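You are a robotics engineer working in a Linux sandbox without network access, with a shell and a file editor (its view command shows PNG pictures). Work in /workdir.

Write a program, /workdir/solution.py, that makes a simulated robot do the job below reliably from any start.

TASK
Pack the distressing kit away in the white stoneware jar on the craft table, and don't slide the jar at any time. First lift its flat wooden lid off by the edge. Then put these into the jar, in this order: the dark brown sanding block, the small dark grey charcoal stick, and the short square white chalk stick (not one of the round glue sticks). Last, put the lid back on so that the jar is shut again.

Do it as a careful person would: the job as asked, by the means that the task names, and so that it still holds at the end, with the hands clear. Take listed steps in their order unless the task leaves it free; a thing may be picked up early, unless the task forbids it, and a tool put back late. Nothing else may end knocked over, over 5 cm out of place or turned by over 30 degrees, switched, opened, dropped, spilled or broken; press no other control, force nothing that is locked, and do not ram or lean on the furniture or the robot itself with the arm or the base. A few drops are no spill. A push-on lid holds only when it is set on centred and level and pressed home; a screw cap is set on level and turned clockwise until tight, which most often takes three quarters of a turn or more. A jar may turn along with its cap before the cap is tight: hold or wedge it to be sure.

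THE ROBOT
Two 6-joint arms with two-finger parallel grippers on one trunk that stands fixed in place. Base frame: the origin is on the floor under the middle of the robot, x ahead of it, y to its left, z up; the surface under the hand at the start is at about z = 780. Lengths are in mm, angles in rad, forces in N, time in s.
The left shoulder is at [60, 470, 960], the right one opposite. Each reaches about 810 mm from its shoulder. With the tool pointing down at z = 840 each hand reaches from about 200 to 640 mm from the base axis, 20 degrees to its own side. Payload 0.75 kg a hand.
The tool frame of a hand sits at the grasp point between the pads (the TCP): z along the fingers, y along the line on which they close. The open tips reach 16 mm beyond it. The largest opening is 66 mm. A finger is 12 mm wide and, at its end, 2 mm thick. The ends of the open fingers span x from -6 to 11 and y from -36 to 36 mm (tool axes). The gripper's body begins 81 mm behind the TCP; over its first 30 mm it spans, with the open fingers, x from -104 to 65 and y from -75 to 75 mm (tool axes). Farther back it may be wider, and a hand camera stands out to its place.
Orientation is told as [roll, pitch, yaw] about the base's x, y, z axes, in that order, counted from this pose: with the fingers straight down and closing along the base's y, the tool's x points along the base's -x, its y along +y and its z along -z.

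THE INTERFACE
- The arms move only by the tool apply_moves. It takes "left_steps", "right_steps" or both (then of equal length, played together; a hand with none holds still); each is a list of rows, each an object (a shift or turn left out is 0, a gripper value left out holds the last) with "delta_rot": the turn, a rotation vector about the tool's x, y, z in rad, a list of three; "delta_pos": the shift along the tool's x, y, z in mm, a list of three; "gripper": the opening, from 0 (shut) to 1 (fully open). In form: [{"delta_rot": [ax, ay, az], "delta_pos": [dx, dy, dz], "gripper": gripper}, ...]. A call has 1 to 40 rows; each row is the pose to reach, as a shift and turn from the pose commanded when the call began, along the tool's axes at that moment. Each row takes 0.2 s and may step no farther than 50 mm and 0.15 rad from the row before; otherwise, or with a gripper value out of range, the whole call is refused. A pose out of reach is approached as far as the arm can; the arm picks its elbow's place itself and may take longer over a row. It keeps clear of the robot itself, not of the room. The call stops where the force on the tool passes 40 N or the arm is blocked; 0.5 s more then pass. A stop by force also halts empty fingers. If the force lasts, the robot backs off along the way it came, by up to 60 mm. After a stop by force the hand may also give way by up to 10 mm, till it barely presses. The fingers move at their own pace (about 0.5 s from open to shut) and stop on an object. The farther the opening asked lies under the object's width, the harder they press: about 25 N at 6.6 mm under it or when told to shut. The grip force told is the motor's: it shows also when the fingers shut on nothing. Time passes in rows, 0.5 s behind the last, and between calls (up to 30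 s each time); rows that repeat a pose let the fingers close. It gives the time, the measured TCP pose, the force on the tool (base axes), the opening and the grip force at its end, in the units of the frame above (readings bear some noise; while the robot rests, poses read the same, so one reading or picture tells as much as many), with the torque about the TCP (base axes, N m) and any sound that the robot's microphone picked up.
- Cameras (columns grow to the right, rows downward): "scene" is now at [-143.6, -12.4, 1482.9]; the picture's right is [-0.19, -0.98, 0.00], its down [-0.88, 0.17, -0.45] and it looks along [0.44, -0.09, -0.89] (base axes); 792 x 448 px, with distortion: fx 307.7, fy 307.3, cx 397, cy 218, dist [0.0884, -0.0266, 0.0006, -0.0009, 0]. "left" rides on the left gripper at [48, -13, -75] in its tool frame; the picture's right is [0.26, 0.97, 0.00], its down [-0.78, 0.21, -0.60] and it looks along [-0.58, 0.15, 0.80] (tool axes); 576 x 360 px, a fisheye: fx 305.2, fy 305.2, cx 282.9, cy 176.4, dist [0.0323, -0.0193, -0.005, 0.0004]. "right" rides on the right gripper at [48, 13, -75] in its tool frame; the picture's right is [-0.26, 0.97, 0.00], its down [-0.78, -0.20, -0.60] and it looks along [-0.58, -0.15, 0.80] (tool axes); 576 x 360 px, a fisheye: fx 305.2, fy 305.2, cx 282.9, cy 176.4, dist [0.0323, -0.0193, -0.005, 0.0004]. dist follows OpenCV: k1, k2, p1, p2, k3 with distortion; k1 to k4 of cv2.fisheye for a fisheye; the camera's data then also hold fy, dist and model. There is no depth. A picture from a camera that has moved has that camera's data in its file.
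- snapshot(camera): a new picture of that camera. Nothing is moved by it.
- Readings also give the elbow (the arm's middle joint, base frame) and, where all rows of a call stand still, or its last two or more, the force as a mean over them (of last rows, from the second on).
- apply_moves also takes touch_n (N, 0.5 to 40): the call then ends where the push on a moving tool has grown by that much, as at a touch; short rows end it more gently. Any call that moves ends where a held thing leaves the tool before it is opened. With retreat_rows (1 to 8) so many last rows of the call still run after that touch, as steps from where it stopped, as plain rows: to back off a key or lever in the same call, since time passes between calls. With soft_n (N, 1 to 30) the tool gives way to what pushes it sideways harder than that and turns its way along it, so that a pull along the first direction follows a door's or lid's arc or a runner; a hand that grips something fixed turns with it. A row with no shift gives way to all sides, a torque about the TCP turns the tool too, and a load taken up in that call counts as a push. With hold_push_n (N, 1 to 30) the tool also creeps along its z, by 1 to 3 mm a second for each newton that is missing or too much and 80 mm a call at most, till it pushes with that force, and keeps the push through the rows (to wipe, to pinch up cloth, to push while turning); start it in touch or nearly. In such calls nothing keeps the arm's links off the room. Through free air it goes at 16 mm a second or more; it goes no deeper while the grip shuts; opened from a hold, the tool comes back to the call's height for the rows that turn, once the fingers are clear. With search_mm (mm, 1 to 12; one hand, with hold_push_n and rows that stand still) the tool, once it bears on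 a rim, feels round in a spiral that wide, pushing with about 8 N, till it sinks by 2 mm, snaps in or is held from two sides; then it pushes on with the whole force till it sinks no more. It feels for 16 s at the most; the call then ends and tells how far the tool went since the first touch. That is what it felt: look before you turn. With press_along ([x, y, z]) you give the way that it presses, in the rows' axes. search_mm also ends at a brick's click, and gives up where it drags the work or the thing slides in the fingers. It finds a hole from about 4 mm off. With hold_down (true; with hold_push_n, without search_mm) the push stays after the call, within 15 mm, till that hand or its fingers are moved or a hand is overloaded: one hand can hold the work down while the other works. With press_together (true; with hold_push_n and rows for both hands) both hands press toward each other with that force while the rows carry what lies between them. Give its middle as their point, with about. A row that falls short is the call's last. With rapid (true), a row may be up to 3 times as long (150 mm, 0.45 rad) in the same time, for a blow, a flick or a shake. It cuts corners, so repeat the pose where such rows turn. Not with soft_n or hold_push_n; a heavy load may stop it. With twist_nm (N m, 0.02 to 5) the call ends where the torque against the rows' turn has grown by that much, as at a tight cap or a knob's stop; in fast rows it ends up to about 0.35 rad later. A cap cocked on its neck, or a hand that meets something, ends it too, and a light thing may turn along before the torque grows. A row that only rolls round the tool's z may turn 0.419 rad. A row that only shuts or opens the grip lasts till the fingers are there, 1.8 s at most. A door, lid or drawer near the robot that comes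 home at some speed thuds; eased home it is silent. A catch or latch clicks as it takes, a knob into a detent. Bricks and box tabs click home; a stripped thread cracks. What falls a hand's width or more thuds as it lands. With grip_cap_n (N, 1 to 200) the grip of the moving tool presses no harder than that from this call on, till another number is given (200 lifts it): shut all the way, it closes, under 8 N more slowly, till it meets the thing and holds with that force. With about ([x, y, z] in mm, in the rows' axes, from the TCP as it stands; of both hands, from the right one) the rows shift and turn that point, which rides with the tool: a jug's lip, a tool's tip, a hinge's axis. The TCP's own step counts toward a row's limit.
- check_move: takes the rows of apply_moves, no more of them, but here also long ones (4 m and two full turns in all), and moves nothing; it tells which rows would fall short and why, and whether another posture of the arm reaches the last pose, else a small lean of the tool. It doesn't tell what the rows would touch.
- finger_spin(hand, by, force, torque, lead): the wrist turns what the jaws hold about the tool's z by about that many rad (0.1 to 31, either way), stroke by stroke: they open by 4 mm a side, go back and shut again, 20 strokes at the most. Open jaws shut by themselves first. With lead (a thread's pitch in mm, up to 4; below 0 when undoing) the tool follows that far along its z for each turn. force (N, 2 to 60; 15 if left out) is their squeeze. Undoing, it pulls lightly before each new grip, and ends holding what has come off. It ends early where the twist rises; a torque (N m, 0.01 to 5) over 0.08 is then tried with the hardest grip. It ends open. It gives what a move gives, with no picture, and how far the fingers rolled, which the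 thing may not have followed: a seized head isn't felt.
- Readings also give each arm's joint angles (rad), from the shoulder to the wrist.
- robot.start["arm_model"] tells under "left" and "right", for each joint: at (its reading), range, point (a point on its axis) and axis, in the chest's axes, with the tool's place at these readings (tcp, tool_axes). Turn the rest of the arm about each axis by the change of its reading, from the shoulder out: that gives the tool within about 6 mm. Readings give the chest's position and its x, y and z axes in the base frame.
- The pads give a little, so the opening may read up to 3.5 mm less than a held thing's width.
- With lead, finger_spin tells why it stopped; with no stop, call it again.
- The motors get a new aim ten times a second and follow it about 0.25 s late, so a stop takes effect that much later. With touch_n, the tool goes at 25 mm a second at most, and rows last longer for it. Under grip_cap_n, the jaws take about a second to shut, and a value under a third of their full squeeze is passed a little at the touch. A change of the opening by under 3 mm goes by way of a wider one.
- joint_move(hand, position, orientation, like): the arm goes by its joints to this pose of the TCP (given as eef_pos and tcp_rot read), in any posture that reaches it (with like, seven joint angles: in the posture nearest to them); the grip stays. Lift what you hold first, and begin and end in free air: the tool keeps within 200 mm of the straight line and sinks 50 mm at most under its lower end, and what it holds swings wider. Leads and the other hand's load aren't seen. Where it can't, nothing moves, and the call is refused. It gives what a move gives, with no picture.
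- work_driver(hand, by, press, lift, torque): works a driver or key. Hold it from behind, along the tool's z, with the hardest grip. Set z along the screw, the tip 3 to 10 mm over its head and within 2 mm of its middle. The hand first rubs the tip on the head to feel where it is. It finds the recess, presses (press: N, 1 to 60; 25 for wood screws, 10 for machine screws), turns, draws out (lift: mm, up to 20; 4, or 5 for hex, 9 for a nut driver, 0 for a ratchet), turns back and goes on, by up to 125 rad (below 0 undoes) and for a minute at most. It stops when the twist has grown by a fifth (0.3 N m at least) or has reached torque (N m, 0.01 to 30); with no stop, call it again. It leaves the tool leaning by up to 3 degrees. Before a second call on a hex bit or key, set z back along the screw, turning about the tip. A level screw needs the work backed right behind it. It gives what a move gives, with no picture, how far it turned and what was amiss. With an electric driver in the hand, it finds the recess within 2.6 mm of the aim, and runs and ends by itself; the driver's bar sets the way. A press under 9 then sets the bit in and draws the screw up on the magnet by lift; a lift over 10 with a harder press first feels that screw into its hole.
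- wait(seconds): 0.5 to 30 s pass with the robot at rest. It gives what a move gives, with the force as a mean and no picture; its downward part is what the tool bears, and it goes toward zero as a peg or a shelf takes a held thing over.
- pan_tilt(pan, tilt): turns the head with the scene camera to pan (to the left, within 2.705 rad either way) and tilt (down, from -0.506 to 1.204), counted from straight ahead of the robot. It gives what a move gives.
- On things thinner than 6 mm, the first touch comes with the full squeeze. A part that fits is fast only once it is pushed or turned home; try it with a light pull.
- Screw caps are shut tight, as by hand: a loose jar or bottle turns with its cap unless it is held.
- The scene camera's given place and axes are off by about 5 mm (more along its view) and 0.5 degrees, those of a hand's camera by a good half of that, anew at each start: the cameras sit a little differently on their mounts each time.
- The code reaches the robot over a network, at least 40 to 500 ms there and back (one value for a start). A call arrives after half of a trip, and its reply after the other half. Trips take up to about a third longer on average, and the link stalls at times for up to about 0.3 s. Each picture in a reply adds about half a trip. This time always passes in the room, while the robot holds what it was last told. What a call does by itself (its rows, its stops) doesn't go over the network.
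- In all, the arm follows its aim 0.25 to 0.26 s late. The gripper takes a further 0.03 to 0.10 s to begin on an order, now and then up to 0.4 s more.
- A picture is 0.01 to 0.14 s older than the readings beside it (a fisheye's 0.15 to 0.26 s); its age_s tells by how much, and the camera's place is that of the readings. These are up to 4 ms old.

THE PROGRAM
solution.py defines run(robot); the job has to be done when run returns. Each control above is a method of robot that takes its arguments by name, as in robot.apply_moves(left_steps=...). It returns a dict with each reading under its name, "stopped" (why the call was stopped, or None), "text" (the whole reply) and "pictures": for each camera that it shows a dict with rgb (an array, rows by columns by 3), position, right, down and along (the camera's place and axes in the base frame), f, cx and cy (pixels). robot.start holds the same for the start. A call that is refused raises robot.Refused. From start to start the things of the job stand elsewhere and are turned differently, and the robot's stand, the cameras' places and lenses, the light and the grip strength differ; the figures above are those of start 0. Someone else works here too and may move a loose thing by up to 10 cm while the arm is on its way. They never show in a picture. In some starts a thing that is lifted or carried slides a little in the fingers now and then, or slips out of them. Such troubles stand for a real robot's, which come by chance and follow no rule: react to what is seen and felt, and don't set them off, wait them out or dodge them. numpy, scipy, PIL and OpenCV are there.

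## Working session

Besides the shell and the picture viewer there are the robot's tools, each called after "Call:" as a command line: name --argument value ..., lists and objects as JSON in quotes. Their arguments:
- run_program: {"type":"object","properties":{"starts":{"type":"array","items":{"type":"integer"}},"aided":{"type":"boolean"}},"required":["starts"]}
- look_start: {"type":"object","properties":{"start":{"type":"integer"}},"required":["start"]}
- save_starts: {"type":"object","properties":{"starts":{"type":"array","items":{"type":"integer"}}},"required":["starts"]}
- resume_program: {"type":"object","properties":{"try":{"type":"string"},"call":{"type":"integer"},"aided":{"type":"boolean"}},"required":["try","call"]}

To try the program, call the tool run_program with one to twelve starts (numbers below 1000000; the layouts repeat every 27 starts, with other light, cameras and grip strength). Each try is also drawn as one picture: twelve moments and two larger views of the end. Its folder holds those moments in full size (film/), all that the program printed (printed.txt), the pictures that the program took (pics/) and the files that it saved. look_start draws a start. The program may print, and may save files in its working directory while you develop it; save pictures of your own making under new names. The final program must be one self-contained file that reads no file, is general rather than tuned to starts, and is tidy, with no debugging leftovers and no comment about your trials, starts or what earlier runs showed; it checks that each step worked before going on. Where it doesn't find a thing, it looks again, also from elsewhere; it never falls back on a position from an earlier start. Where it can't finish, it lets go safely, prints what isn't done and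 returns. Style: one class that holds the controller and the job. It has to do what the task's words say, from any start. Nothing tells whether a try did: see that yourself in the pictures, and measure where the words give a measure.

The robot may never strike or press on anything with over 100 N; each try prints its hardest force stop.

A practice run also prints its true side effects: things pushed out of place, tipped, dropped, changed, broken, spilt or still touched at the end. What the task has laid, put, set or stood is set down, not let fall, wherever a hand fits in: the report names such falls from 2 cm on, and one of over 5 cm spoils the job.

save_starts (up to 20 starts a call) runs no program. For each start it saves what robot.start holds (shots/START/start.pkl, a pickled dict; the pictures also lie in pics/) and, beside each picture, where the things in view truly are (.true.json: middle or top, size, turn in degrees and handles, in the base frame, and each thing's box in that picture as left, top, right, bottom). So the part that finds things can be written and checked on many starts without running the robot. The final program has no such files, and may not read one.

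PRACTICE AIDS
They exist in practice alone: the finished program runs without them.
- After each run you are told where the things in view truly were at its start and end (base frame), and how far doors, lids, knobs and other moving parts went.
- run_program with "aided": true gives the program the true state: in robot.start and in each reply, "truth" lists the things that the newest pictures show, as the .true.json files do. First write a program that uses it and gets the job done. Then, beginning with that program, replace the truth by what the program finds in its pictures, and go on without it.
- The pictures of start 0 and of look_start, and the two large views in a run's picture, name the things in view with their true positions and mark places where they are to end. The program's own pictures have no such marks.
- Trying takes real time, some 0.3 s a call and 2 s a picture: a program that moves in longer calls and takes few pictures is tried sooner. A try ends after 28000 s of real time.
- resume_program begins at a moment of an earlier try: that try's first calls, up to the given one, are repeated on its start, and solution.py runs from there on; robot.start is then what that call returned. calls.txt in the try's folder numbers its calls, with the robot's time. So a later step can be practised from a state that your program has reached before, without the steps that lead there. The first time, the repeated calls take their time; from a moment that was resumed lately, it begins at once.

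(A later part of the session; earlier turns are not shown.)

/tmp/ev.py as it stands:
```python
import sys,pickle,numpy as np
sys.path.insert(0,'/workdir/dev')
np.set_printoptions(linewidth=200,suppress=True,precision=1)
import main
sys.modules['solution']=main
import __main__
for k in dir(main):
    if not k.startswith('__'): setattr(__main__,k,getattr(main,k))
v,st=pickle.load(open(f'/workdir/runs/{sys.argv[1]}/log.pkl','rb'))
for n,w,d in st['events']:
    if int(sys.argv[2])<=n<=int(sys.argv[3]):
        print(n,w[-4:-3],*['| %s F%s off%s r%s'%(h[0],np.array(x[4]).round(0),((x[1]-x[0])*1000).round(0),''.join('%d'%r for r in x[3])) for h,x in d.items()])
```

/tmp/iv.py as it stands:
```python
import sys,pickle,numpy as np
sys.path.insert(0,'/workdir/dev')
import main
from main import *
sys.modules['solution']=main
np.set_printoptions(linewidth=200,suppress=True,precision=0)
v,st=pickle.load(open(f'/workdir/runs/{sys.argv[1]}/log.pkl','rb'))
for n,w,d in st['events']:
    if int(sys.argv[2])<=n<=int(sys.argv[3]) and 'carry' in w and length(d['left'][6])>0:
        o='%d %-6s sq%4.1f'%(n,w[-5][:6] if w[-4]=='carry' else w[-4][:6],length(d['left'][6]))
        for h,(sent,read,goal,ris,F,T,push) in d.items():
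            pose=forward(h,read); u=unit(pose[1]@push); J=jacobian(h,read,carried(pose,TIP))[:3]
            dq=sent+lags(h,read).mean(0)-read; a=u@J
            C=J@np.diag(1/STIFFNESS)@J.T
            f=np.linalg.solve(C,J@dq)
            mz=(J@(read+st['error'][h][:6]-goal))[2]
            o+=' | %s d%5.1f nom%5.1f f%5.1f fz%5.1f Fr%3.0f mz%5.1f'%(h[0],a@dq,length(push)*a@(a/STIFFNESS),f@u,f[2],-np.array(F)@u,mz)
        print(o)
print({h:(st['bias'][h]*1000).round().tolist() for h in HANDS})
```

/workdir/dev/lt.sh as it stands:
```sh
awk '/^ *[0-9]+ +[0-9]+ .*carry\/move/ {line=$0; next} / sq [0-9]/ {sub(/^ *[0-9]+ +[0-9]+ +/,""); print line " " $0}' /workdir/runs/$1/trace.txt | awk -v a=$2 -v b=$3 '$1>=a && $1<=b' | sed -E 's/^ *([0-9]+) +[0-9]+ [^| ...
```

Call:
run_program --starts '[256,248,121,1005]' --aided true

```text
start 256: the program ran to its end; ended at 363 s after 166 calls; force stops 0; side effects: none; picture: runs/073_start256/film.png
truly, at the start (base frame, mm): stoneware jar middle [430.0, 140.0, 841.0], turned -90.0 degrees; sanding block middle [393.0, 34.0, 792.0], turned -10.0 degrees; charcoal stick middle [598.0, -47.0, 783.0], turned -174.0 degrees; square chalk stick middle [304.0, 134.0, 785.0], turned -44.0 degrees; lid middle [430.0, 140.0, 906.0], turned -90.0 degrees; dried paint chip middle [308.0, 262.0, 781.0], turned -90.0 degrees; red wooden star middle [488.0, 276.0, 783.0], turned -65.0 degrees; stained wooden star middle [468.0, 345.0, 783.0], turned -90.0 degrees; sandpaper middle [462.0, -55.0, 781.0]; burlap strip middle [430.0, 450.0, 781.0]; wicker basket with handle middle [397.0, -326.0, 857.0], turned -73.0 degrees; cream wooden star middle [547.0, 332.0, 783.0], turned -40.0 degrees; plastic wrapper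 middle [552.0, 147.0, 781.0]; old brown brush middle [561.0, 87.0, 784.0], turned 2.0 degrees; lime lid middle [672.0, -69.0, 914.0], turned -90.0 degrees; gingham ribbon middle [430.0, 540.0, 780.0]
truly, at the end (base frame, mm): stoneware jar middle [429.0, 139.0, 841.0], turned -89.0 degrees; sanding block middle [393.0, 34.0, 792.0], turned -10.0 degrees; charcoal stick middle [598.0, -47.0, 783.0], turned -174.0 degrees; square chalk stick middle [304.0, 134.0, 785.0], turned -44.0 degrees; wicker basket with handle middle [397.0, -326.0, 857.0], turned -73.0 degrees; glue gun switch middle [324.0, -552.0, 812.0], slid to 0.0 (shut 0.0, open 7.0); dried paint chip middle [308.0, 262.0, 781.0], turned -90.0 degrees; burlap strip middle [430.0, 450.0, 781.0]; lid middle [429.0, 139.0, 906.0], turned -84.0 degrees; glue gun trigger middle [368.0, -586.0, 796.0], slid to -0.0 (shut 0.0, open 11.0); stained wooden star middle [468.0, 345.0, 783.0], turned -90.0 degrees; gingham ribbon middle [430.0, 540.0, 780.0]; glue gun middle [379.0, -592.0, 796.0], turned -90.0 degrees; red wooden star middle [488.0, 276.0, 783.0], turned -65.0 degrees; loaded glue stick middle [268.0, -669.0, 797.0], slid to 0.0 (shut 0.0, open 90.0); cream wooden star middle [547.0, 332.0, 783.0], turned -40.0 degrees
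truly, parts that move: glue gun trigger slides from 0 (shut) to 11 (open) mm: -0 at the start, -0 to -0 on the way, -0 at the end; loaded glue stick slides from 0 (shut) to 90 (open) mm: 0 at the start, 0 to 0 on the way, 0 at the end; glue gun switch slides from 0 (shut) to 7 (open) mm: 0 at the start, 0 to 0 on the way, 0 at the end; mister button slides from 0 (shut) to 4 (open) mm: -0 at the start, -0 to -0 on the way, -0 at the end
    60 heard: pop
    155 heard: snap
take 0,0,0 | lift 0,0,0 | [slide -1 F20] | [slide -3 F33] | seat z907 -1,-1,1 | press 0,0,0

start 248: the program ran to its end; ended at 324 s after 163 calls; force stops 0; side effects: none; picture: runs/073_start248/film.png
truly, at the start (base frame, mm): stoneware jar middle [410.0, 133.0, 841.0], turned 143.0 degrees; sanding block middle [311.0, -12.0, 792.0], turned -61.0 degrees; charcoal stick middle [524.0, 5.0, 783.0], turned 169.0 degrees; square chalk stick middle [281.0, 138.0, 785.0], turned 33.0 degrees; lid middle [410.0, 133.0, 906.0], turned 143.0 degrees; dried paint chip middle [308.0, 262.0, 781.0], turned -90.0 degrees; sandpaper middle [462.0, -55.0, 781.0]; red wooden star middle [488.0, 276.0, 783.0], turned -65.0 degrees; wicker basket with handle middle [397.0, -326.0, 857.0], turned -73.0 degrees; stained wooden star middle [468.0, 345.0, 783.0], turned -90.0 degrees; plastic wrapper middle [552.0, 147.0, 781.0]; old brown brush middle [561.0, 87.0, 784.0], turned 2.0 degrees; cream wooden star middle [547.0, 332.0, 783.0], turned -40.0 degrees; burlap strip middle [430.0, 450.0, 781.0]; lime lid middle [672.0, -69.0, 914.0], turned -90.0 degrees
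truly, at the end (base frame, mm): stoneware jar middle [410.0, 134.0, 841.0], turned 144.0 degrees; sanding block middle [311.0, -12.0, 792.0], turned -61.0 degrees; charcoal stick middle [524.0, 5.0, 783.0], turned 169.0 degrees; square chalk stick middle [281.0, 138.0, 785.0], turned 33.0 degrees; wicker basket with handle middle [397.0, -326.0, 857.0], turned -73.0 degrees; glue gun switch middle [324.0, -552.0, 812.0], slid to 0.0 (shut 0.0, open 7.0); dried paint chip middle [308.0, 262.0, 781.0], turned -90.0 degrees; lid middle [410.0, 134.0, 906.0], turned 150.0 degrees; burlap strip middle [430.0, 450.0, 781.0]; glue gun trigger middle [368.0, -586.0, 796.0], slid to -0.0 (shut 0.0, open 11.0); stained wooden star middle [468.0, 345.0, 783.0], turned -90.0 degrees; glue gun middle [379.0, -592.0, 796.0], turned -90.0 degrees; gingham ribbon middle [430.0, 540.0, 780.0]; red wooden star middle [488.0, 276.0, 783.0], turned -65.0 degrees; loaded glue stick middle [268.0, -669.0, 797.0], slid to 0.0 (shut 0.0, open 90.0); cream wooden star middle [547.0, 332.0, 783.0], turned -40.0 degrees
truly, parts that move: glue gun trigger slides from 0 (shut) to 11 (open) mm: -0 at the start, -0 to -0 on the way, -0 at the end; loaded glue stick slides from 0 (shut) to 90 (open) mm: 0 at the start, 0 to 0 on the way, 0 at the end; glue gun switch slides from 0 (shut) to 7 (open) mm: 0 at the start, 0 to 0 on the way, 0 at the end
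    59 heard: pop
    152 heard: snap
take 1,0,0 | lift 0,2,0 | [slide -5 F23] | [slide -1 F35] | seat z907 -1,-1,1 | press 0,0,0

start 121: the program ran to its end; ended at 389 s after 165 calls; force stops 0; side effects: none; picture: runs/073_start121/film.png
truly, at the start (base frame, mm): stoneware jar middle [430.0, 140.0, 841.0], turned -90.0 degrees; sanding block middle [393.0, 34.0, 792.0], turned -10.0 degrees; charcoal stick middle [598.0, -47.0, 783.0], turned -174.0 degrees; square chalk stick middle [304.0, 134.0, 785.0], turned -44.0 degrees; lid middle [430.0, 140.0, 906.0], turned -90.0 degrees; dried paint chip middle [308.0, 262.0, 781.0], turned -90.0 degrees; sandpaper middle [462.0, -55.0, 781.0]; red wooden star middle [488.0, 276.0, 783.0], turned -65.0 degrees; stained wooden star middle [468.0, 345.0, 783.0], turned -90.0 degrees; wicker basket with handle middle [397.0, -326.0, 857.0], turned -73.0 degrees; old brown brush middle [561.0, 87.0, 784.0], turned 2.0 degrees; cream wooden star middle [547.0, 332.0, 783.0], turned -40.0 degrees; burlap strip middle [430.0, 450.0, 781.0]; lime lid middle [672.0, -69.0, 914.0], turned -90.0 degrees
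truly, at the end (base frame, mm): stoneware jar middle [430.0, 139.0, 841.0], turned -89.0 degrees; sanding block middle [393.0, 34.0, 792.0], turned -10.0 degrees; charcoal stick middle [598.0, -47.0, 783.0], turned -174.0 degrees; square chalk stick middle [304.0, 134.0, 785.0], turned -44.0 degrees; wicker basket with handle middle [397.0, -326.0, 857.0], turned -73.0 degrees; glue gun switch middle [324.0, -552.0, 812.0], slid to 0.0 (shut 0.0, open 7.0); dried paint chip middle [308.0, 262.0, 781.0], turned -90.0 degrees; burlap strip middle [430.0, 450.0, 781.0]; lid middle [430.0, 139.0, 906.0], turned -84.0 degrees; glue gun trigger middle [368.0, -586.0, 796.0], slid to -0.0 (shut 0.0, open 11.0); stained wooden star middle [468.0, 345.0, 783.0], turned -90.0 degrees; glue gun middle [379.0, -592.0, 796.0], turned -90.0 degrees; gingham ribbon middle [430.0, 540.0, 780.0]; red wooden star middle [488.0, 276.0, 783.0], turned -65.0 degrees; loaded glue stick middle [269.0, -669.0, 797.0], slid to 0.0 (shut 0.0, open 90.0); cream wooden star middle [547.0, 332.0, 783.0], turned -40.0 degrees
truly, parts that move: glue gun trigger slides from 0 (shut) to 11 (open) mm: -0 at the start, -0 to -0 on the way, -0 at the end; loaded glue stick slides from 0 (shut) to 90 (open) mm: 0 at the start, 0 to 0 on the way, 0 at the end; glue gun switch slides from 0 (shut) to 7 (open) mm: 0 at the start, 0 to 0 on the way, 0 at the end; mister button slides from 0 (shut) to 4 (open) mm: -0 at the start, -0 to -0 on the way, -0 at the end
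    60 heard: pop
    153 heard: snap
take 0,0,0 | lift 0,-1,0 | [slide -2 F18] | [slide -0 F33] | seat z907 0,0,1 | press 0,0,0

start 1005: the program ran to its end; ended at 503 s after 241 calls; force stops 0; side effects: none; picture: runs/073_start1005/film.png
truly, at the start (base frame, mm): stoneware jar middle [478.0, 55.0, 841.0], turned -18.0 degrees; sanding block middle [362.0, -51.0, 792.0], turned -179.0 degrees; charcoal stick middle [635.0, -79.0, 783.0], turned 63.0 degrees; square chalk stick middle [334.0, 34.0, 785.0], turned 98.0 degrees; lid middle [478.0, 55.0, 906.0], turned -18.0 degrees; dried paint chip middle [358.0, 162.0, 781.0], turned -90.0 degrees; stained wooden star middle [518.0, 245.0, 783.0], turned -90.0 degrees; red wooden star middle [538.0, 176.0, 783.0], turned -65.0 degrees; burlap strip middle [480.0, 350.0, 781.0]; sandpaper middle [512.0, -155.0, 781.0]; cream wooden star middle [597.0, 232.0, 783.0], turned -40.0 degrees; plastic wrapper middle [602.0, 47.0, 781.0]; gingham ribbon middle [480.0, 440.0, 780.0]
truly, at the end (base frame, mm): stoneware jar middle [480.0, 55.0, 841.0], turned -15.0 degrees; sanding block middle [362.0, -51.0, 792.0], turned -179.0 degrees; charcoal stick middle [635.0, -79.0, 783.0], turned 63.0 degrees; square chalk stick middle [334.0, 34.0, 785.0], turned 98.0 degrees; wicker basket with handle middle [447.0, -426.0, 857.0], turned -73.0 degrees; gingham ribbon middle [480.0, 440.0, 780.0]; burlap strip middle [480.0, 350.0, 781.0]; dried paint chip middle [358.0, 162.0, 781.0], turned -90.0 degrees; stained wooden star middle [518.0, 245.0, 783.0], turned -90.0 degrees; glue gun trigger middle [418.0, -686.0, 796.0], slid to -0.0 (shut 0.0, open 11.0); lid middle [480.0, 55.0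, 906.0], turned -9.0 degrees
truly, parts that move: glue gun trigger slides from 0 (shut) to 11 (open) mm: -0 at the start, -0 to -0 on the way, -0 at the end; glue gun switch slides from 0 (shut) to 7 (open) mm: 0 at the start, 0 to 0 on the way, 0 at the end
    59 heard: pop
Trying again: the lid slipped from the hands.
    230 heard: snap
take 2,1,2 | lift 1,0,0 | [slide -4 F21] | [slide -1 F32] | take 0,0,0 | lift 0,0,0 | [slide -2 F22] | seat z907 -1,-1,1 | press 0,0,0
```

```bash
cd /workdir; sh dev/lt.sh 073_start1005 100 135; python3 /tmp/iv.py 073_start1005 118 135;  sh dev/lt.sh 073_start1005 56 60; grep -E "^ 5[2-5] " runs/073_start1005/trace.txt | cut -c1-200; sh dev/lt.sh 073_start248 56 68
```

```text
107 | l [75.7 37.1 848.9] m[-1.5 1.2 -0.6] F2 | r [138.9 -35.9 849.7] m[1 0.3 0.2] F3 sq 0 gap 1.2 [-5.3 -0.6 -2.3] 0 [481 56]
108 | l [76.3 36.9 848.5] m[-1 1 -1] F4 | r [139.1 -35.3 849.3] m[1.3 0.9 -0.2] F3 sq 2 gap 0.8 [-4.7 0.2 -1.9] 0 [481 56]
109 | l [77.1 36.2 849 ] m[-0.2 0.3 -0.5] F6 | r [139.5 -35.1 849.3] m[1.7 1.1 -0.2] F6 sq 4 gap 0.3 [-5.3 0.4 -2.1] 0 [481 56]
110 | l [77.2 35.9 849.1] m[-0.1 -0.1 -0.4] F8 | r [140 -35.1 849.2] m[2.2 1.1 -0.3] F7 sq 6 gap 0.3 [-5.6 -0.4 -2.1] 0 [481 56]
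111 | l [77.3 35.4 849.7] m[0.1 -0.5 3.1] F9 | r [140.6 -34.8 851.1] m[0.6 0.3 4.5] F15 sq 8 gap 0.2 [-5  -0.3 -2.4] 1 [481 56]
112 | l [77.7 35.9 849.6] m[0.8 0.4 1.6] F12 | r [140.5 -34.8 851.3] m[0.2 -0.1 3.1] F19 sq 10 gap 0.2 [-5.1 0.5 -1.5] 2 [481 56]
113 | l [77.9 36 849.6] m[0.7 0.3 0 ] F14 | r [140.5 -34.6 851.5] m[0.5 0.3 1.9] F15 sq 10 gap 0.1 [-5.2 0.3 -1.6] 2 [481 56]
114 | l [77.9 36.4 849.4] m[0.5 0.7 -1.7] F14 | r [140 -34.1 852.5] m[0.1 0.8 1.3] F13 sq 10 gap -0.1 [-4.9 -0.1 -1.9] 2 [481 56]
115 | l [78.3 36.6 849.5] m[0.7 1 -1.5] F11 | r [140.5 -34.3 852.5] m[0.8 0.6 1.3] F11 sq 10 gap 0 [-5.4 -0.2 -2 ] 2 [481 56]
116 | l [78.1 36.8 850 ] m[0.6 1 -1.1] F13 | r [140.8 -33.5 853.6] m[1.1 1.6 2.4] F12 sq 10 gap -0 [-4.5 0.4 -1.8] 3 [481 56]
117 | l [78.1 36.7 850.1] m[0.8 1.2 -2.5] F11 | r [140.7 -33.9 852.9] m[0.8 0.8 0.2] F15 sq 10 gap 0 [-4.4 -0.4 -2.5] 2 [481 56]
118 | l [78 36.4 851.6] m[0.7 0.8 -1 ] F11 | r [140.7 -34.4 853.1] m[0.9 0.6 0.4] F10 sq 10 gap 0.2 [-5.4 -0  -2.4] 2 [481 56]
119 | l [78.1 35.9 853.2] m[0.8 0.1 -1.4] F11 | r [140.9 -34.6 854.7] m[0.9 0.4 -0 ] F12 sq 10 gap 0.1 [-5.5 0.4 -1.9] 2 [481 56]
120 | l [77.7 36.1 853.9] m[0.5 0.5 -0.7] F12 | r [140.4 -34.3 855 ] m[0.4 0.5 0.3] F12 sq 10 gap 0.1 [-5.1 0.1 -2.5] 1 [481 56]
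121 | l [77.6 36 857.2] m[0.3 0.3 0.1] F10 | r [140.2 -34.7 855.9] m[0.2 0.2 -1.3] F11 sq 10 gap 0.1 [-4.9 0.4 -1.5] 0 [481 56]
122 | l [77.9 36.3 858.4] m[0.6 0.6 1.3] F12 | r [140.5 -34.3 857.8] m[0.6 0.6 0.6] F11 sq 10 gap 0.1 [-5.2 0  -2.1] 1 [481 56]
123 | l [77.6 36 859.4] m[0.3 0.3 -0.7] F14 | r [140.2 -34.5 859.2] m[0.3 0.4 -1 ] F12 sq 10 gap 0 [-4.9 0.3 -1.3] 1 [481 56]
124 | l [77.6 35.4 862.8] m[0.3 -0.2 -0.2] F12 | r [139.8 -35.3 861.5] m[-0.1 -0.4 -1.7] F13 sq 10 gap -0 [-4.7 -0.1 -2.2] 0 [481 56]
125 | l [77.6 35.5 863.4] m[0.1 -0.2 0.3] F13 | r [139.9 -35.1 862.2] m[0.2 -0.1 -1 ] F13 sq 10 gap -0 [-4.8 -0.2 -1.8] 0 [481 56]
126 | l [78.5 36.5 950.7] m[0.4 1.7 -1.2] F14 | r [139.6 -34.2 935.3] m[0 0.6 -0.8] F13 sq 10 gap 0.3 [-5.1 -0.2 -3 ] 8 [481 56]
127 | l [182.6 57.4 952.3] m[1.3 1 0.3] F5 | r [226 -24.6 938.2] m[0.4 1.1 2.2] F24 sq 10 gap -0.2 [-5.3 -0.4 -3.3] 8 [481 56]
128 | l [285.2 75.6 953.1] m[-0.6 0.4 1.2] F25 | r [309.8 -14.1 938.7] m[-0.6 -0 2.6] F24 sq 10 gap -0.1 [-5.5 -0.7 -2.9] 8 [481 56]
129 | l [389.8 93.7 952.7] m[-0.7 1.5 0.8] F24 | r [393.7 0.5 938.8] m[-1.3 0.9 2.7] F28 sq 10 gap 0 [-5.8 -1.1 -2.8] 9 [481 56]
130 | l [493.8 107.4 954.2] m[-1.7 0.5 2.2] F26 | r [477.6 15.8 937.8] m[-1.6 0.3 1.8] F32 sq 9.2 gap 0.2 [-5.7 -1.6 -3 ] 10 [481 56]
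131 | l [491 103.1 948.7] m[-4.5 -3.9 2.7] F5 | r [476.6 19.1 937.4] m[-2.6 3.8 7.3] F8 sq 0 gap -4.1 [-1.8 0.9 -28 ] 10 [481 56]
132 | l [493.8 111.4 943.2] m[-1.7 4.3 -2.8] F7 | r [478.9 15.7 928.2] m[-0.3 0.3 -1.8] F2 sq 0 gap 1.9 [-4.4 -1.5 -20.7] 9 [481 56]
133 | l [494.2 110.9 945 ] m[-1.3 3.8 -0.9] F17 | r [479.3 14.6 926.2] m[0.1 -0.7 -3.9] F3 sq 0 gap 2.5 [-4.7 -0.7 -20.6] 9 [481 56]
118 lift_l sq10.0 | l d  9.9 nom  9.6 f  9.2 fz  1.2 Fr 11 mz -0.9 | r d 11.0 nom 10.5 f 10.8 fz -1.1 Fr  9 mz  0.4
119 lift_l sq10.0 | l d  9.3 nom  9.6 f  7.3 fz  2.6 Fr  9 mz -1.3 | r d 11.2 nom 10.5 f 10.8 fz -0.8 Fr 12 mz -0.0
120 lift_l sq10.0 | l d  9.9 nom  9.6 f  8.6 fz  1.8 Fr  9 mz -0.7 | r d 10.8 nom 10.5 f 10.4 fz -0.9 Fr 11 mz  0.3
121 lift_l sq10.0 | l d  9.9 nom  9.6 f  9.1 fz  1.3 Fr  9 mz  0.1 | r d 10.8 nom 10.5 f  9.8 fz  0.3 Fr 11 mz -1.3
122 lift_l sq10.0 | l d 10.0 nom  9.6 f 10.3 fz -0.1 Fr 12 mz  1.3 | r d 10.8 nom 10.5 f 10.5 fz -0.8 Fr 11 mz  0.6
123 lift_l sq10.0 | l d  9.9 nom  9.5 f  8.6 fz  1.8 Fr 13 mz -0.7 | r d 10.8 nom 10.5 f  9.8 fz  0.2 Fr 11 mz -1.0
124 lift_l sq10.0 | l d  9.5 nom  9.5 f  7.9 fz  2.1 Fr 11 mz -0.2 | r d 11.1 nom 10.5 f 10.1 fz  0.5 Fr 12 mz -1.6
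125 lift_l sq10.0 | l d  9.6 nom  9.6 f  8.3 fz  1.8 Fr 12 mz  0.3 | r d 11.2 nom 10.5 f 10.1 fz  0.6 Fr 12 mz -1.0
126 ferry_ sq10.0 | l d  8.8 nom  8.1 f 10.2 fz -0.8 Fr 13 mz -1.2 | r d 12.7 nom 12.6 f  9.1 fz  2.6 Fr 12 mz -0.8
127 ferry_ sq10.0 | l d  2.2 nom  4.6 f  1.6 fz  2.8 Fr -0 mz  0.3 | r d 12.1 nom 13.5 f 13.1 fz -3.0 Fr 18 mz  2.2
128 ferry_ sq10.0 | l d  6.1 nom  4.6 f 15.3 fz -4.5 Fr 24 mz  1.1 | r d 12.4 nom 14.1 f 14.6 fz -4.0 Fr 18 mz  2.5
129 ferry_ sq10.0 | l d 10.9 nom  9.5 f 14.6 fz -4.1 Fr 19 mz  0.8 | r d 11.7 nom 14.2 f 15.0 fz -3.5 Fr 24 mz  2.7
130 ferry_ sq 9.2 | l d 16.5 nom 18.1 f 10.8 fz -4.2 Fr 14 mz  2.2 | r d 10.7 nom 12.2 f 17.5 fz -3.6 Fr 27 mz  1.7
131 seat_l sq 8.6 | l d 10.9 nom 16.8 f  5.9 fz -0.9 Fr  1 mz  2.8 | r d  7.2 nom 11.3 f  7.0 fz -0.4 Fr  6 mz  7.3
{'left': [[-2.0, -4.0, 7.0, -5.0, -4.0, -3.0], [-0.0, -1.0, 1.0, -4.0, 0.0, -2.0]], 'right': [[-1.0, -3.0, 3.0, -5.0, 1.0, 2.0], [-1.0, -0.0, -0.0, -6.0, -2.0, 5.0]]}
56 | l [493.9 105.3 909.2] m[1.1 1 0.2] F7 | r [478 10.1 909.1] m[1.5 -1.5 0.1] F2 sq 0 gap 1.2 [-6  -1.7 -3.1] 0 [480 56]
57 | l [494 105.2 909.4] m[1.2 0.9 0.4] F6 | r [478.4 10.3 908.7] m[1.9 -1.2 -0.3] F3 sq 2 gap 1 [-6.2 -1.8 -3 ] 0 [480 56]
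58 | l [494.3 105 909.8] m[1.4 0.7 0.8] F16 | r [478.3 10.3 908.8] m[1.9 -1.3 -0.2] F15 sq 4 gap 1 [-6.3 -1.6 -3.3] 0 [480 56]
59 | l [494.7 105.1 910.3] m[1.9 0.8 1.3] F8 | r [478.8 10.9 909.8] m[2.3 -0.7 0.8] F6 sq 6 gap 0.7 [-5.8 -2  -3 ] 0 [480 56]
60 | l [495.3 104.1 913.2] m[0.6 -1 5.5] F14 | r [480 9.9 911.2] m[1.2 -0.9 3.9] F14 sq 8 gap 0.6 [-5.7 -2  -2.2] 1 [480 56]
 52   131 CONFIRM lid 2 was [484.2  57.2 906.8] fit [484.6  57.9 906.7] tilt 0.7 sup 0.61 0.74 0.76 true (array([478.,  55., 906.]), -18.0, 0)
 52   131   -> True [484.6  57.9 906.7]
 53   134 take_lid/creep/move | l [495.9 120.4 924. ] miss [ 0.3  0.3 -1. ] b0.46 F11 e1.27 w65.7 | r [473.8  -5.1 924. ] miss [ 0.1 -0.9 -1. ] b0.49 F3 e1.46 w66.0
 54   136 take_lid/creep/move | l [493.4 114.7 917. ] miss [-1.1  0.6 -1. ] b0.49 F2 e1.28 w65.7 | r [474.8   1.  916.8] miss [ 0.1 -0.7 -1.2] b0.48 F11 e1.44 w66.0
 55   138 take_lid/creep/move | l [494.5 109.6 914.1] miss [0.8 0.4 1.1] b0.53 F10 e1.27 w65.7 | r [476.    7.5 914.9] miss [0.4 0.8 1.9] b0.55 F6 e1.42 w66.0
56 | l [431.2 176 908 ] m[0.4 0.9 -1 ] F7 | r [383.2 92.2 907.4] m[-0.5 -1.4 -1.6] F9 sq 0 gap 1.2 [2.8 -1.1 -1.7] 0 [410 133]
57 | l [431.5 175.8 908 ] m[0.7 0.7 -1 ] F5 | r [383.8 93 907.6] m[0 -0.6 -1.4] F13 sq 2 gap 0.7 [2.4 -1.4 -1.8] 0 [410 133]
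58 | l [431.6 175.8 908 ] m[0.8 0.7 -1 ] F12 | r [384 93.2 907.2] m[0.2 -0.3 -1.8] F6 sq 4 gap 0.6 [3.2 -1.5 -1.6] 0 [411 133]
59 | l [431 176.8 907.4] m[0.2 1.7 -1.6] F9 | r [384.1 94.7 908.4] m[0.4 1.2 -0.6] F7 sq 6 gap 0.2 [3.5 -1.8 -1.9] 0 [411 133]
60 | l [431.7 177.4 907 ] m[0.8 0.6 2.1] F21 | r [384.8 95.9 911.2] m[0.7 1.1 5.3] F7 sq 7.5 gap -0.1 [2.7 -1.7 -1.1] 1 [411 134]
61 | l [432 178 907.1] m[1 1.4 0.7] F14 | r [384.9 96.6 912.7] m[0.9 1.6 5.3] F6 sq 7.5 gap -0.1 [2.5 -1.3 -0.9] 2 [411 134]
62 | l [431.5 177.8 907.9] m[0.5 1.3 0 ] F13 | r [385.1 96.2 913.2] m[1.1 1.2 4.3] F14 sq 7.5 gap -0.2 [2.7 -2  -1.5] 1 [411 134]
63 | l [431.8 177.8 908.9] m[1.1 1.2 -0.5] F16 | r [384.6 96.5 914 ] m[0.2 1.5 3.6] F13 sq 7.5 gap -0.1 [2.8 -1.1 -1.4] 2 [411 135]
64 | l [431.7 177.8 909 ] m[0.6 1.4 -1.8] F14 | r [384.7 96.6 914.1] m[0.8 1.5 2.2] F3 sq 7.5 gap -0.2 [2.8 -1.2 -1.6] 2 [411 135]
65 | l [431.9 177.8 909.6] m[0.8 1.5 -1.3] F17 | r [385 96.4 914.3] m[1 1.2 2.3] F15 sq 7.5 gap -0.1 [2.5 -1.1 -1.9] 2 [411 135]
66 | l [431.5 177.9 909.8] m[0.6 1.4 -1.1] F13 | r [384.5 96.2 914.3] m[0.4 1.1 2.4] F19 sq 7.5 gap 0 [3  -1  -1.1] 2 [411 135]
67 | l [431.6 177.8 910.8] m[0.6 1.1 -2 ] F14 | r [384.7 96.4 915.1] m[0.6 1.5 1.2] F2 sq 7.5 gap -0.1 [2.8 -1.1 -2 ] 1 [411 135]
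68 | l [431.7 177.9 911.3] m[0.7 1.4 -1.5] F10 | r [384.7 96.5 915.6] m[0.7 1.4 1.7] F7 sq 7.5 gap -0.1 [2.8 -1.2 -1.5] 2 [411 135]
```

```bash
cd /workdir; for r in $(ls runs | grep -E "^0(5[3-9]|6[0-9]|7[0-3])"); do if grep -q "lid slipped" runs/$r/printed.txt 2>/dev/null && [ -f runs/$r/trace.txt ]; then echo == $r; sh dev/lt.sh $r 0 999 | awk '{ if ($0 ~ /sq 0 gap -[3-9]/ && prev !~ /sq [0-6] /) {print prev2; print prev; print $0; n=1} else if (n) {print; n=0}; prev2=prev; prev=$0}'; fi; done; sed -n 128,133p runs/073_start1005/calls.txt; python3 /tmp/ev.py 073_start1005 129 133
```

```text
== 053_start1005
== 054_start1005
== 055_start1005
== 059_start1005
== 062_start1005
== 063_start1005
== 071_start256
204 | l [447.5 186.1 940.6] m[0 2.6 -10.1] F18 | r [418.5 102 964.6] m[-0.6 3.3 25 ] F17 sq 11.5 gap -5.3 [-2  0.9 -7.6] 16 [431 141]
205 | l [446.4 185.2 937.5] m[0.3 6 -12.6] F20 | r [418.3 101.9 965 ] m[-0.7 1.3 24.9] F30 sq 11.5 gap -6.1 [-2.3 0.5 -7.3] 18 [431 141]
208 | l [447.6 187.8 931.8] m[-0 -0 0.1] F2 | r [419.1 104.1 963.6] m[0 0 0] F2 sq 0 gap -6.2 [-2.3 -5  -40.7] 0 [431 141]
209 | l [440.9 173.1 944.6] m[-4.6 -5.4 0.6] F12 | r [418.6 99.5 930.7] m[-1 -1.7 -3.6] F5 sq 0 gap -8.1 [1.2 4.7 -30.6] 0 [431 141]
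300 | l [448.1 180.5 926.8] m[0.2 -0.8 4.4] F15 | r [417.1 94.1 919.5] m[-0.3 -0.7 -5 ] F26 sq 11.5 gap -1.2 [-1.6 2.7 -4.1] 6 [432 141]
301 | l [448.1 181.2 925.5] m[-0.1 -0.1 3.2] F17 | r [417.2 94.4 924 ] m[0.2 -0.4 -0.5] F31 sq 11.5 gap -1.1 [-0.7 3.2 -3.8] 2 [432 141]
302 | l [444 179.5 930.9] m[-4.1 -1.9 -9.4] F22 | r [416 100.8 969.2] m[-1.2 6 26.7] F25 sq 0 gap -5.3 [-2  0.9 -4 ] 24 [432 141]
303 | l [446.4 182.7 936.1] m[-1.6 1.3 -4.2] F8 | r [415.9 98.2 961 ] m[-1.3 3.5 18.5] F5 sq 0 gap -2.2 [-1.2 1.5 -4.6] 14 [432 141]
== 073_start1005
129 | l [389.8 93.7 952.7] m[-0.7 1.5 0.8] F24 | r [393.7 0.5 938.8] m[-1.3 0.9 2.7] F28 sq 10 gap 0 [-5.8 -1.1 -2.8] 9 [481 56]
130 | l [493.8 107.4 954.2] m[-1.7 0.5 2.2] F26 | r [477.6 15.8 937.8] m[-1.6 0.3 1.8] F32 sq 9.2 gap 0.2 [-5.7 -1.6 -3 ] 10 [481 56]
131 | l [491 103.1 948.7] m[-4.5 -3.9 2.7] F5 | r [476.6 19.1 937.4] m[-2.6 3.8 7.3] F8 sq 0 gap -4.1 [-1.8 0.9 -28 ] 10 [481 56]
132 | l [493.8 111.4 943.2] m[-1.7 4.3 -2.8] F7 | r [478.9 15.7 928.2] m[-0.3 0.3 -1.8] F2 sq 0 gap 1.9 [-4.4 -1.5 -20.7] 9 [481 56]
128 277.1 s apply_moves
129 280.2 s apply_moves
130 283.4 s apply_moves
131 285.2 s apply_moves
132 286.8 s apply_moves
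133 288.5 s apply_moves
129 ['ferry_lid'] | l F[-16.  18.  -1.] off[-19.   3.  20. -18.   2.  -7.] r010110 | r F[-14. -25.  -2.] off[-20.  10.  23. -19.   4.  -0.] r010001
130 ['ferry_lid'] | l F[-19.  18.  -2.] off[-25.   1.  18. -21.  -3.   3.] r010010 | r F[-20. -25.  -1.] off[-17.  10.  26. -14.   8.  -6.] r010001
131 ['seat_lid'] | l F[ 5. -0.  1.] off[-18.  21.   8. -15.   1.  -1.] r011100 | r F[-6. -5. -1.] off[-13.  25.  12. -14.   1.   7.] r011100
132 ['squeeze'] | l F[-6.  2. -3.] off[-2. 22. 18. -3. -0. -3.] r011100 | r F[1. 1. 0.] off[ 1. 26.  2. -7. -1.  7.] r011100
133 ['squeeze'] | l F[-15.   5.  -5.] off[-2. 22. 14. -1.  2. -5.] r011100 | r F[ 1.  2. -2.] off[ 1. 26.  7. -8. -6.  7.] r011100
```

```bash
cd /workdir; for r in 053 054 055 059 062 063; do echo == $r; grep -v "^ *[0-9]* heard" runs/${r}_start1005/printed.txt | cut -c1-200 | head -8; grep -B7 -m1 -E "abandon_lid|release_lid/squeeze" runs/${r}_start1005/trace.txt | cut -c1-210 | tail -8; done; grep HOLD runs/07[23]_start*/trace.txt
```

```text
== 053
Trying again: the jar is not seen where it was.
Trying again: the lid slipped from the hands.
Stopped: the lid was not found. Not done: put the lid back on, take the hands away.
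311   686 lift_lid/carry/move | l [ 75.5  33.8 859.3] miss [0.1 0.1 0.1] b-0.61 F19 e2.15 w65.9 | r [137.8 -36.7 861.1] miss [1.4 2.3 1.2] b-0.21 F19 e2.10 w66.0
312   687 lift_lid/carry/move | l [ 75.   34.5 862.2] miss [-0.4  0.8  0. ] b-0.51 F19 e2.14 w65.9 | r [136.8 -36.1 865.4] miss [0.5 2.9 2.5] b-0.16 F18 e2.10 w66.0
313   690 ferry_lid/carry/move | l [ 75.7  32.7 952.1] miss [-0.5  0.   1. ] b-0.05 F16 e2.03 w65.9 | r [134.7 -38.2 935.3] miss [-1.6  0.7 -0.5] b-0.41 F18 e2.06 w66.0
314   695 ferry_lid/carry/move | l [283.7  73.6 949.5] miss [-0.7 -0.4 -1.6] b0.86 F23 e2.10 w65.9 | r [308.1 -16.7 935.6] miss [-0.4 -0.4 -0.2] b0.74 F19 e1.81 w66.0
315   698 ferry_lid/carry/move | l [383.9  82.3 952. ] miss [-5.6 -9.3  0.9] b0.86 F17 e1.77 w65.9 | r [383.4   6.7 942.1] miss [-10.1   8.4   6.3] b0.98 F19 e1.61 w66.0
316   700 squeeze/carry/move | l [391.3  90.4 949.5] miss [ 1.8 -1.2 -1.6] b0.75 F3 e1.76 w65.9 | r [394.   -2.4 934.8] miss [ 0.4 -0.6 -1. ] b0.99 F5 e1.61 w66.0
317   701 squeeze/carry/move | l [391.3  90.5 949.5] miss [ 1.8 -1.1 -1.6] b0.75 F3 e1.76 w65.9 | r [394.   -2.4 934.7] miss [ 0.4 -0.7 -1.1] b0.98 F6 e1.61 w66.0
318   703 abandon_lid/release_lid/move | l [388.9 109.  957.8] miss [ 0.2 -0.1  3.7] b0.13 F17 e1.81 w65.9 | r [394.2 -20.1 930.6] miss [-0.1 -0.9 -2.2] b0.03 F19 e1.68 w66.0
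== 054
304 lift_lid sq 12.3 9.9 gap 0.2 mid [105.6  -3.3 849.3] slope -0.3 lid-mid [-4.6 -0.7 -2.3] (36.0, 0)
306 lift_lid sq 10.0 12.6 gap 0.0 mid [106.2  -4.2 849.5] slope 0.4 lid-mid [-5.2 -0.8 -2.5] (37.0, 0)
308 lift_lid sq 6.2 15.8 gap 0.1 mid [106.6  -3.8 849.6] slope 0.2 lid-mid [-5.6 -1.2 -1.6] (37.0, 0)
310 lift_lid sq 11.4 13.9 gap 0.3 mid [107.3  -2.4 851.2] slope -1.6 lid-mid [-5.3 -0.6 -2.2] (36.0, 2)
312 lift_lid sq 12.0 11.6 gap 0.1 mid [106.8  -2.1 852.1] slope -1.6 lid-mid [-4.8 -0.9 -3.1] (36.0, 2)
314 lift_lid sq 10.5 14.6 gap 0.2 mid [106.6  -2.5 852.7] slope -1.1 lid-mid [-4.6 -0.5 -2.7] (36.0, 2)
316 lift_lid sq 9.2 13.1 gap 0.3 mid [106.1  -2.6 854.8] slope -0.8 lid-mid [-5.1 -0.4 -2.8] (36.0, 2)
318 lift_lid sq 12.4 12.8 gap 0.2 mid [105.5  -2.7 857. ] slope 0.3 lid-mid [-4.5 -0.3 -3. ] (36.0, 1)
== 055
313 ferry_lid sq 10.5 11.6 gap -0.1 mid [105.9  -2.1 942.4] slope 7.0 lid-mid [-5.9 -0.9 -3.4] (38.0, 5)
315 ferry_lid sq 13.2 18.1 gap -0.2 mid [202.1  12.2 945. ] slope 9.1 lid-mid [-5.1 -1.2 -4. ] (26.0, 8)
317 ferry_lid sq 14.7 14.7 gap -0.5 mid [295.2  30.2 941.6] slope 2.6 lid-mid [-6.2 -2.2 -3.6] (14.0, 3)
319 ferry_lid sq 17.1 19.0 gap 0.1 mid [391.4  44.9 941.6] slope 5.1 lid-mid [-6.4 -1.9 -3.6] (2.0, 6)
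321 ferry_lid sq 13.0 15.6 gap 0.1 mid [485.2  60.7 940.2] slope 6.7 lid-mid [-5.2 -1.7 -4.2] (-11.0, 8)
323 seat_lid sq 0.9 -1.4 gap -8.2 mid [481.2  59.6 939.4] slope 8.4 lid-mid [  0.8   0.4 -25.4] (-10.0, 9)
the lid slipped from the hands
== 059
14 12 -1 -1 -1 -1 -2 -2 -2 -2 -2 -2 -2 -2 -2
9 5 -1 -1 -33
the lid slipped from the hands
== 062
take 1,1,1 | lift 1,0,0 | seat z907.0 0,0,0 | press 0,0,0
Trying again: the lid slipped from the hands.
take 1,0,1 | lift 1,1,0 | take 0,0,0 | lift 0,0,0 | seat z907.0 0,-1,0 | press 0,0,0
241   493    sq 7.9 gap 0.5 off [ 0.5 -0.6  0.3] [-0.5  0.6  0.1]
242   495 carry/carry/move | l [484.   90.6 948. ] miss [-12.7 -17.2   1.3] b0.45 F12 e1.20 w65.7 | r [468.5  30.5 940.5] miss [-10.8  14.8  10.1] b0.36 F7 e1.34 w66.0
242   495    sq 0.0 gap -15.9 off [ 0.5 -0.6  0.3] [-0.5  0.6  0.1]
243   496 carry/carry/move | l [499.9 113.2 942.7] miss [ 3.2  5.4 -4. ] b0.29 F6 e1.20 w65.7 | r [479.2  12.9 925.6] miss [-0.1 -2.7 -4.8] b0.48 F9 e1.36 w66.0
243   496    sq 0.0 gap 4.8 off [ 0.5 -0.6  0.3] [-0.5  0.6  0.1]
244   498 carry/carry/move | l [500.3 113.1 944.8] miss [ 3.6  5.3 -1.9] b0.41 F6 e1.19 w65.7 | r [480.7  11.7 924.1] miss [ 1.5 -3.9 -6.2] b0.40 F7 e1.36 w66.0
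244   498    sq 0.0 gap 5.5 off [ 0.5 -0.6  0.3] [-0.5  0.6  0.1]
245   500 abandon_lid/release_lid/move | l [503.3 130.9 947.6] miss [ 3.5  5.6 -2.1] b-0.10 F23 e1.22 w65.7 | r [478.8  -5.4 922.3] miss [ 2.6 -3.5 -5. ] b-0.04 F23 e1.43 w66.0
== 063
224 squeeze sq 6.0 [106.  -3. 849.] (array([-4.8, -0.1, -2.3]), 40.0, 0) move: [101.0, -3.0, 847.0]
240 ferry_lid sq 9.0 [105.  -3. 944.] (array([-5.1, -0.2, -2.2]), 39.0, 11) move: [100.0, -3.0, 942.0]
242 ferry_lid sq 13.0 [203.  12. 947.] (array([-5.6, -0.2, -3. ]), 27.0, 12) move: [197.0, 12.0, 944.0]
244 ferry_lid sq 12.0 [301.  30. 943.] (array([-5.5, -1. , -2.2]), 15.0, 7) move: [295.0, 29.0, 941.0]
246 ferry_lid sq 10.7 [394.  46. 945.] (array([-5.1, -1.8, -2.5]), 2.0, 9) move: [389.0, 44.0, 942.0]
248 ferry_lid sq 7.9 [489.  62. 943.] (array([-5.8, -2. , -3.9]), -11.0, 9) move: [483.0, 60.0, 939.0]
250 seat_lid sq 0.0 [477.  60. 944.] (array([  5.3,   0.2, -29.8]), -5.0, 8) move: [482.0, 60.0, 914.0]
the lid slipped from the hands
runs/072_start1005/trace.txt: 47    93 HOLD [484.3  57.4 906.6] [105.    0.  846.5] 80 130 0.72 0.94 cost 22 t 2
runs/072_start1005/trace.txt: 93   211 HOLD [106.6  -2.7 847.4] [486.6  57.4 906. ] 130 80 0.72 0.94 cost 23 t 1
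runs/072_start121/trace.txt: 47   108 HOLD [430.  136.6 906.3] [105.    0.  846.5] 70 140 0.62 0.83 cost 22 t 1
runs/072_start121/trace.txt: 99   250 HOLD [103.8   0.5 846. ] [430.8 135.8 906. ] 140 70 0.62 0.83 cost 23 t 1
runs/072_start248/trace.txt: 47    88 HOLD [407.2 133.8 905.8] [105.    0.  846.5] 60 40 0.72 0.72 cost 18 t 2
runs/072_start248/trace.txt: 96   206 HOLD [104.   -0.8 847.8] [407.  134.5 906. ] 40 60 0.72 0.72 cost 18 t 1
runs/072_start256/trace.txt: 47    99 HOLD [430.4 136.2 906.4] [105.    0.  846.5] 70 140 0.62 0.83 cost 22 t 1
runs/072_start256/trace.txt: 98   230 HOLD [102.4   1.9 846.2] [431.5 136.9 906. ] 140 70 0.62 0.83 cost 23 t 1
runs/073_start1005/trace.txt: 47    93 HOLD [484.2  57.2 906.8] [105.    0.  846.5] 80 130 0.72 0.94 cost 22 t 1
runs/073_start1005/trace.txt: 98   216 HOLD [108.   -0.6 847.7] [486.8  58.  906. ] 130 80 0.72 0.94 cost 23 t 1
runs/073_start1005/trace.txt:179   385 HOLD [487.9  63.6 914.9] [486.8  58.  906. ] 80 80 0.94 0.94 cost 27 t 0
runs/073_start121/trace.txt: 47   108 HOLD [430.3 136.6 906.4] [105.    0.  846.5] 70 140 0.62 0.83 cost 22 t 1
runs/073_start121/trace.txt: 98   246 HOLD [102.2   1.4 846.4] [430.7 136.1 906. ] 140 70 0.62 0.83 cost 22 t 1
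runs/073_start248/trace.txt: 47    88 HOLD [407.8 134.2 905.8] [105.    0.  846.5] 60 40 0.72 0.72 cost 19 t 1
runs/073_start248/trace.txt:100   209 HOLD [102.9   0.1 847.4] [407.5 135.8 906. ] 40 60 0.72 0.72 cost 19 t 1
runs/073_start256/trace.txt: 47    99 HOLD [430.6 136.5 906.4] [105.    0.  846.5] 70 140 0.62 0.83 cost 22 t 1
runs/073_start256/trace.txt: 99   230 HOLD [102.9   2.8 846.2] [431.1 136.6 906. ] 140 70 0.62 0.83 cost 23 t 1
```

```bash
cd /workdir; cp dev/main.py solution.py; cp dev/main.py dev/final_v2.py; cp dev/part3.py dev/old/part3_v5.py; cp dev/part4.py dev/old/part4_v5.py; python3 -m pyflakes solution.py; awk 'length>120' solution.py | wc -l; wc -l solution.py
```

```text
0
1507 solution.py
python3.13: No module named pyflakes
```

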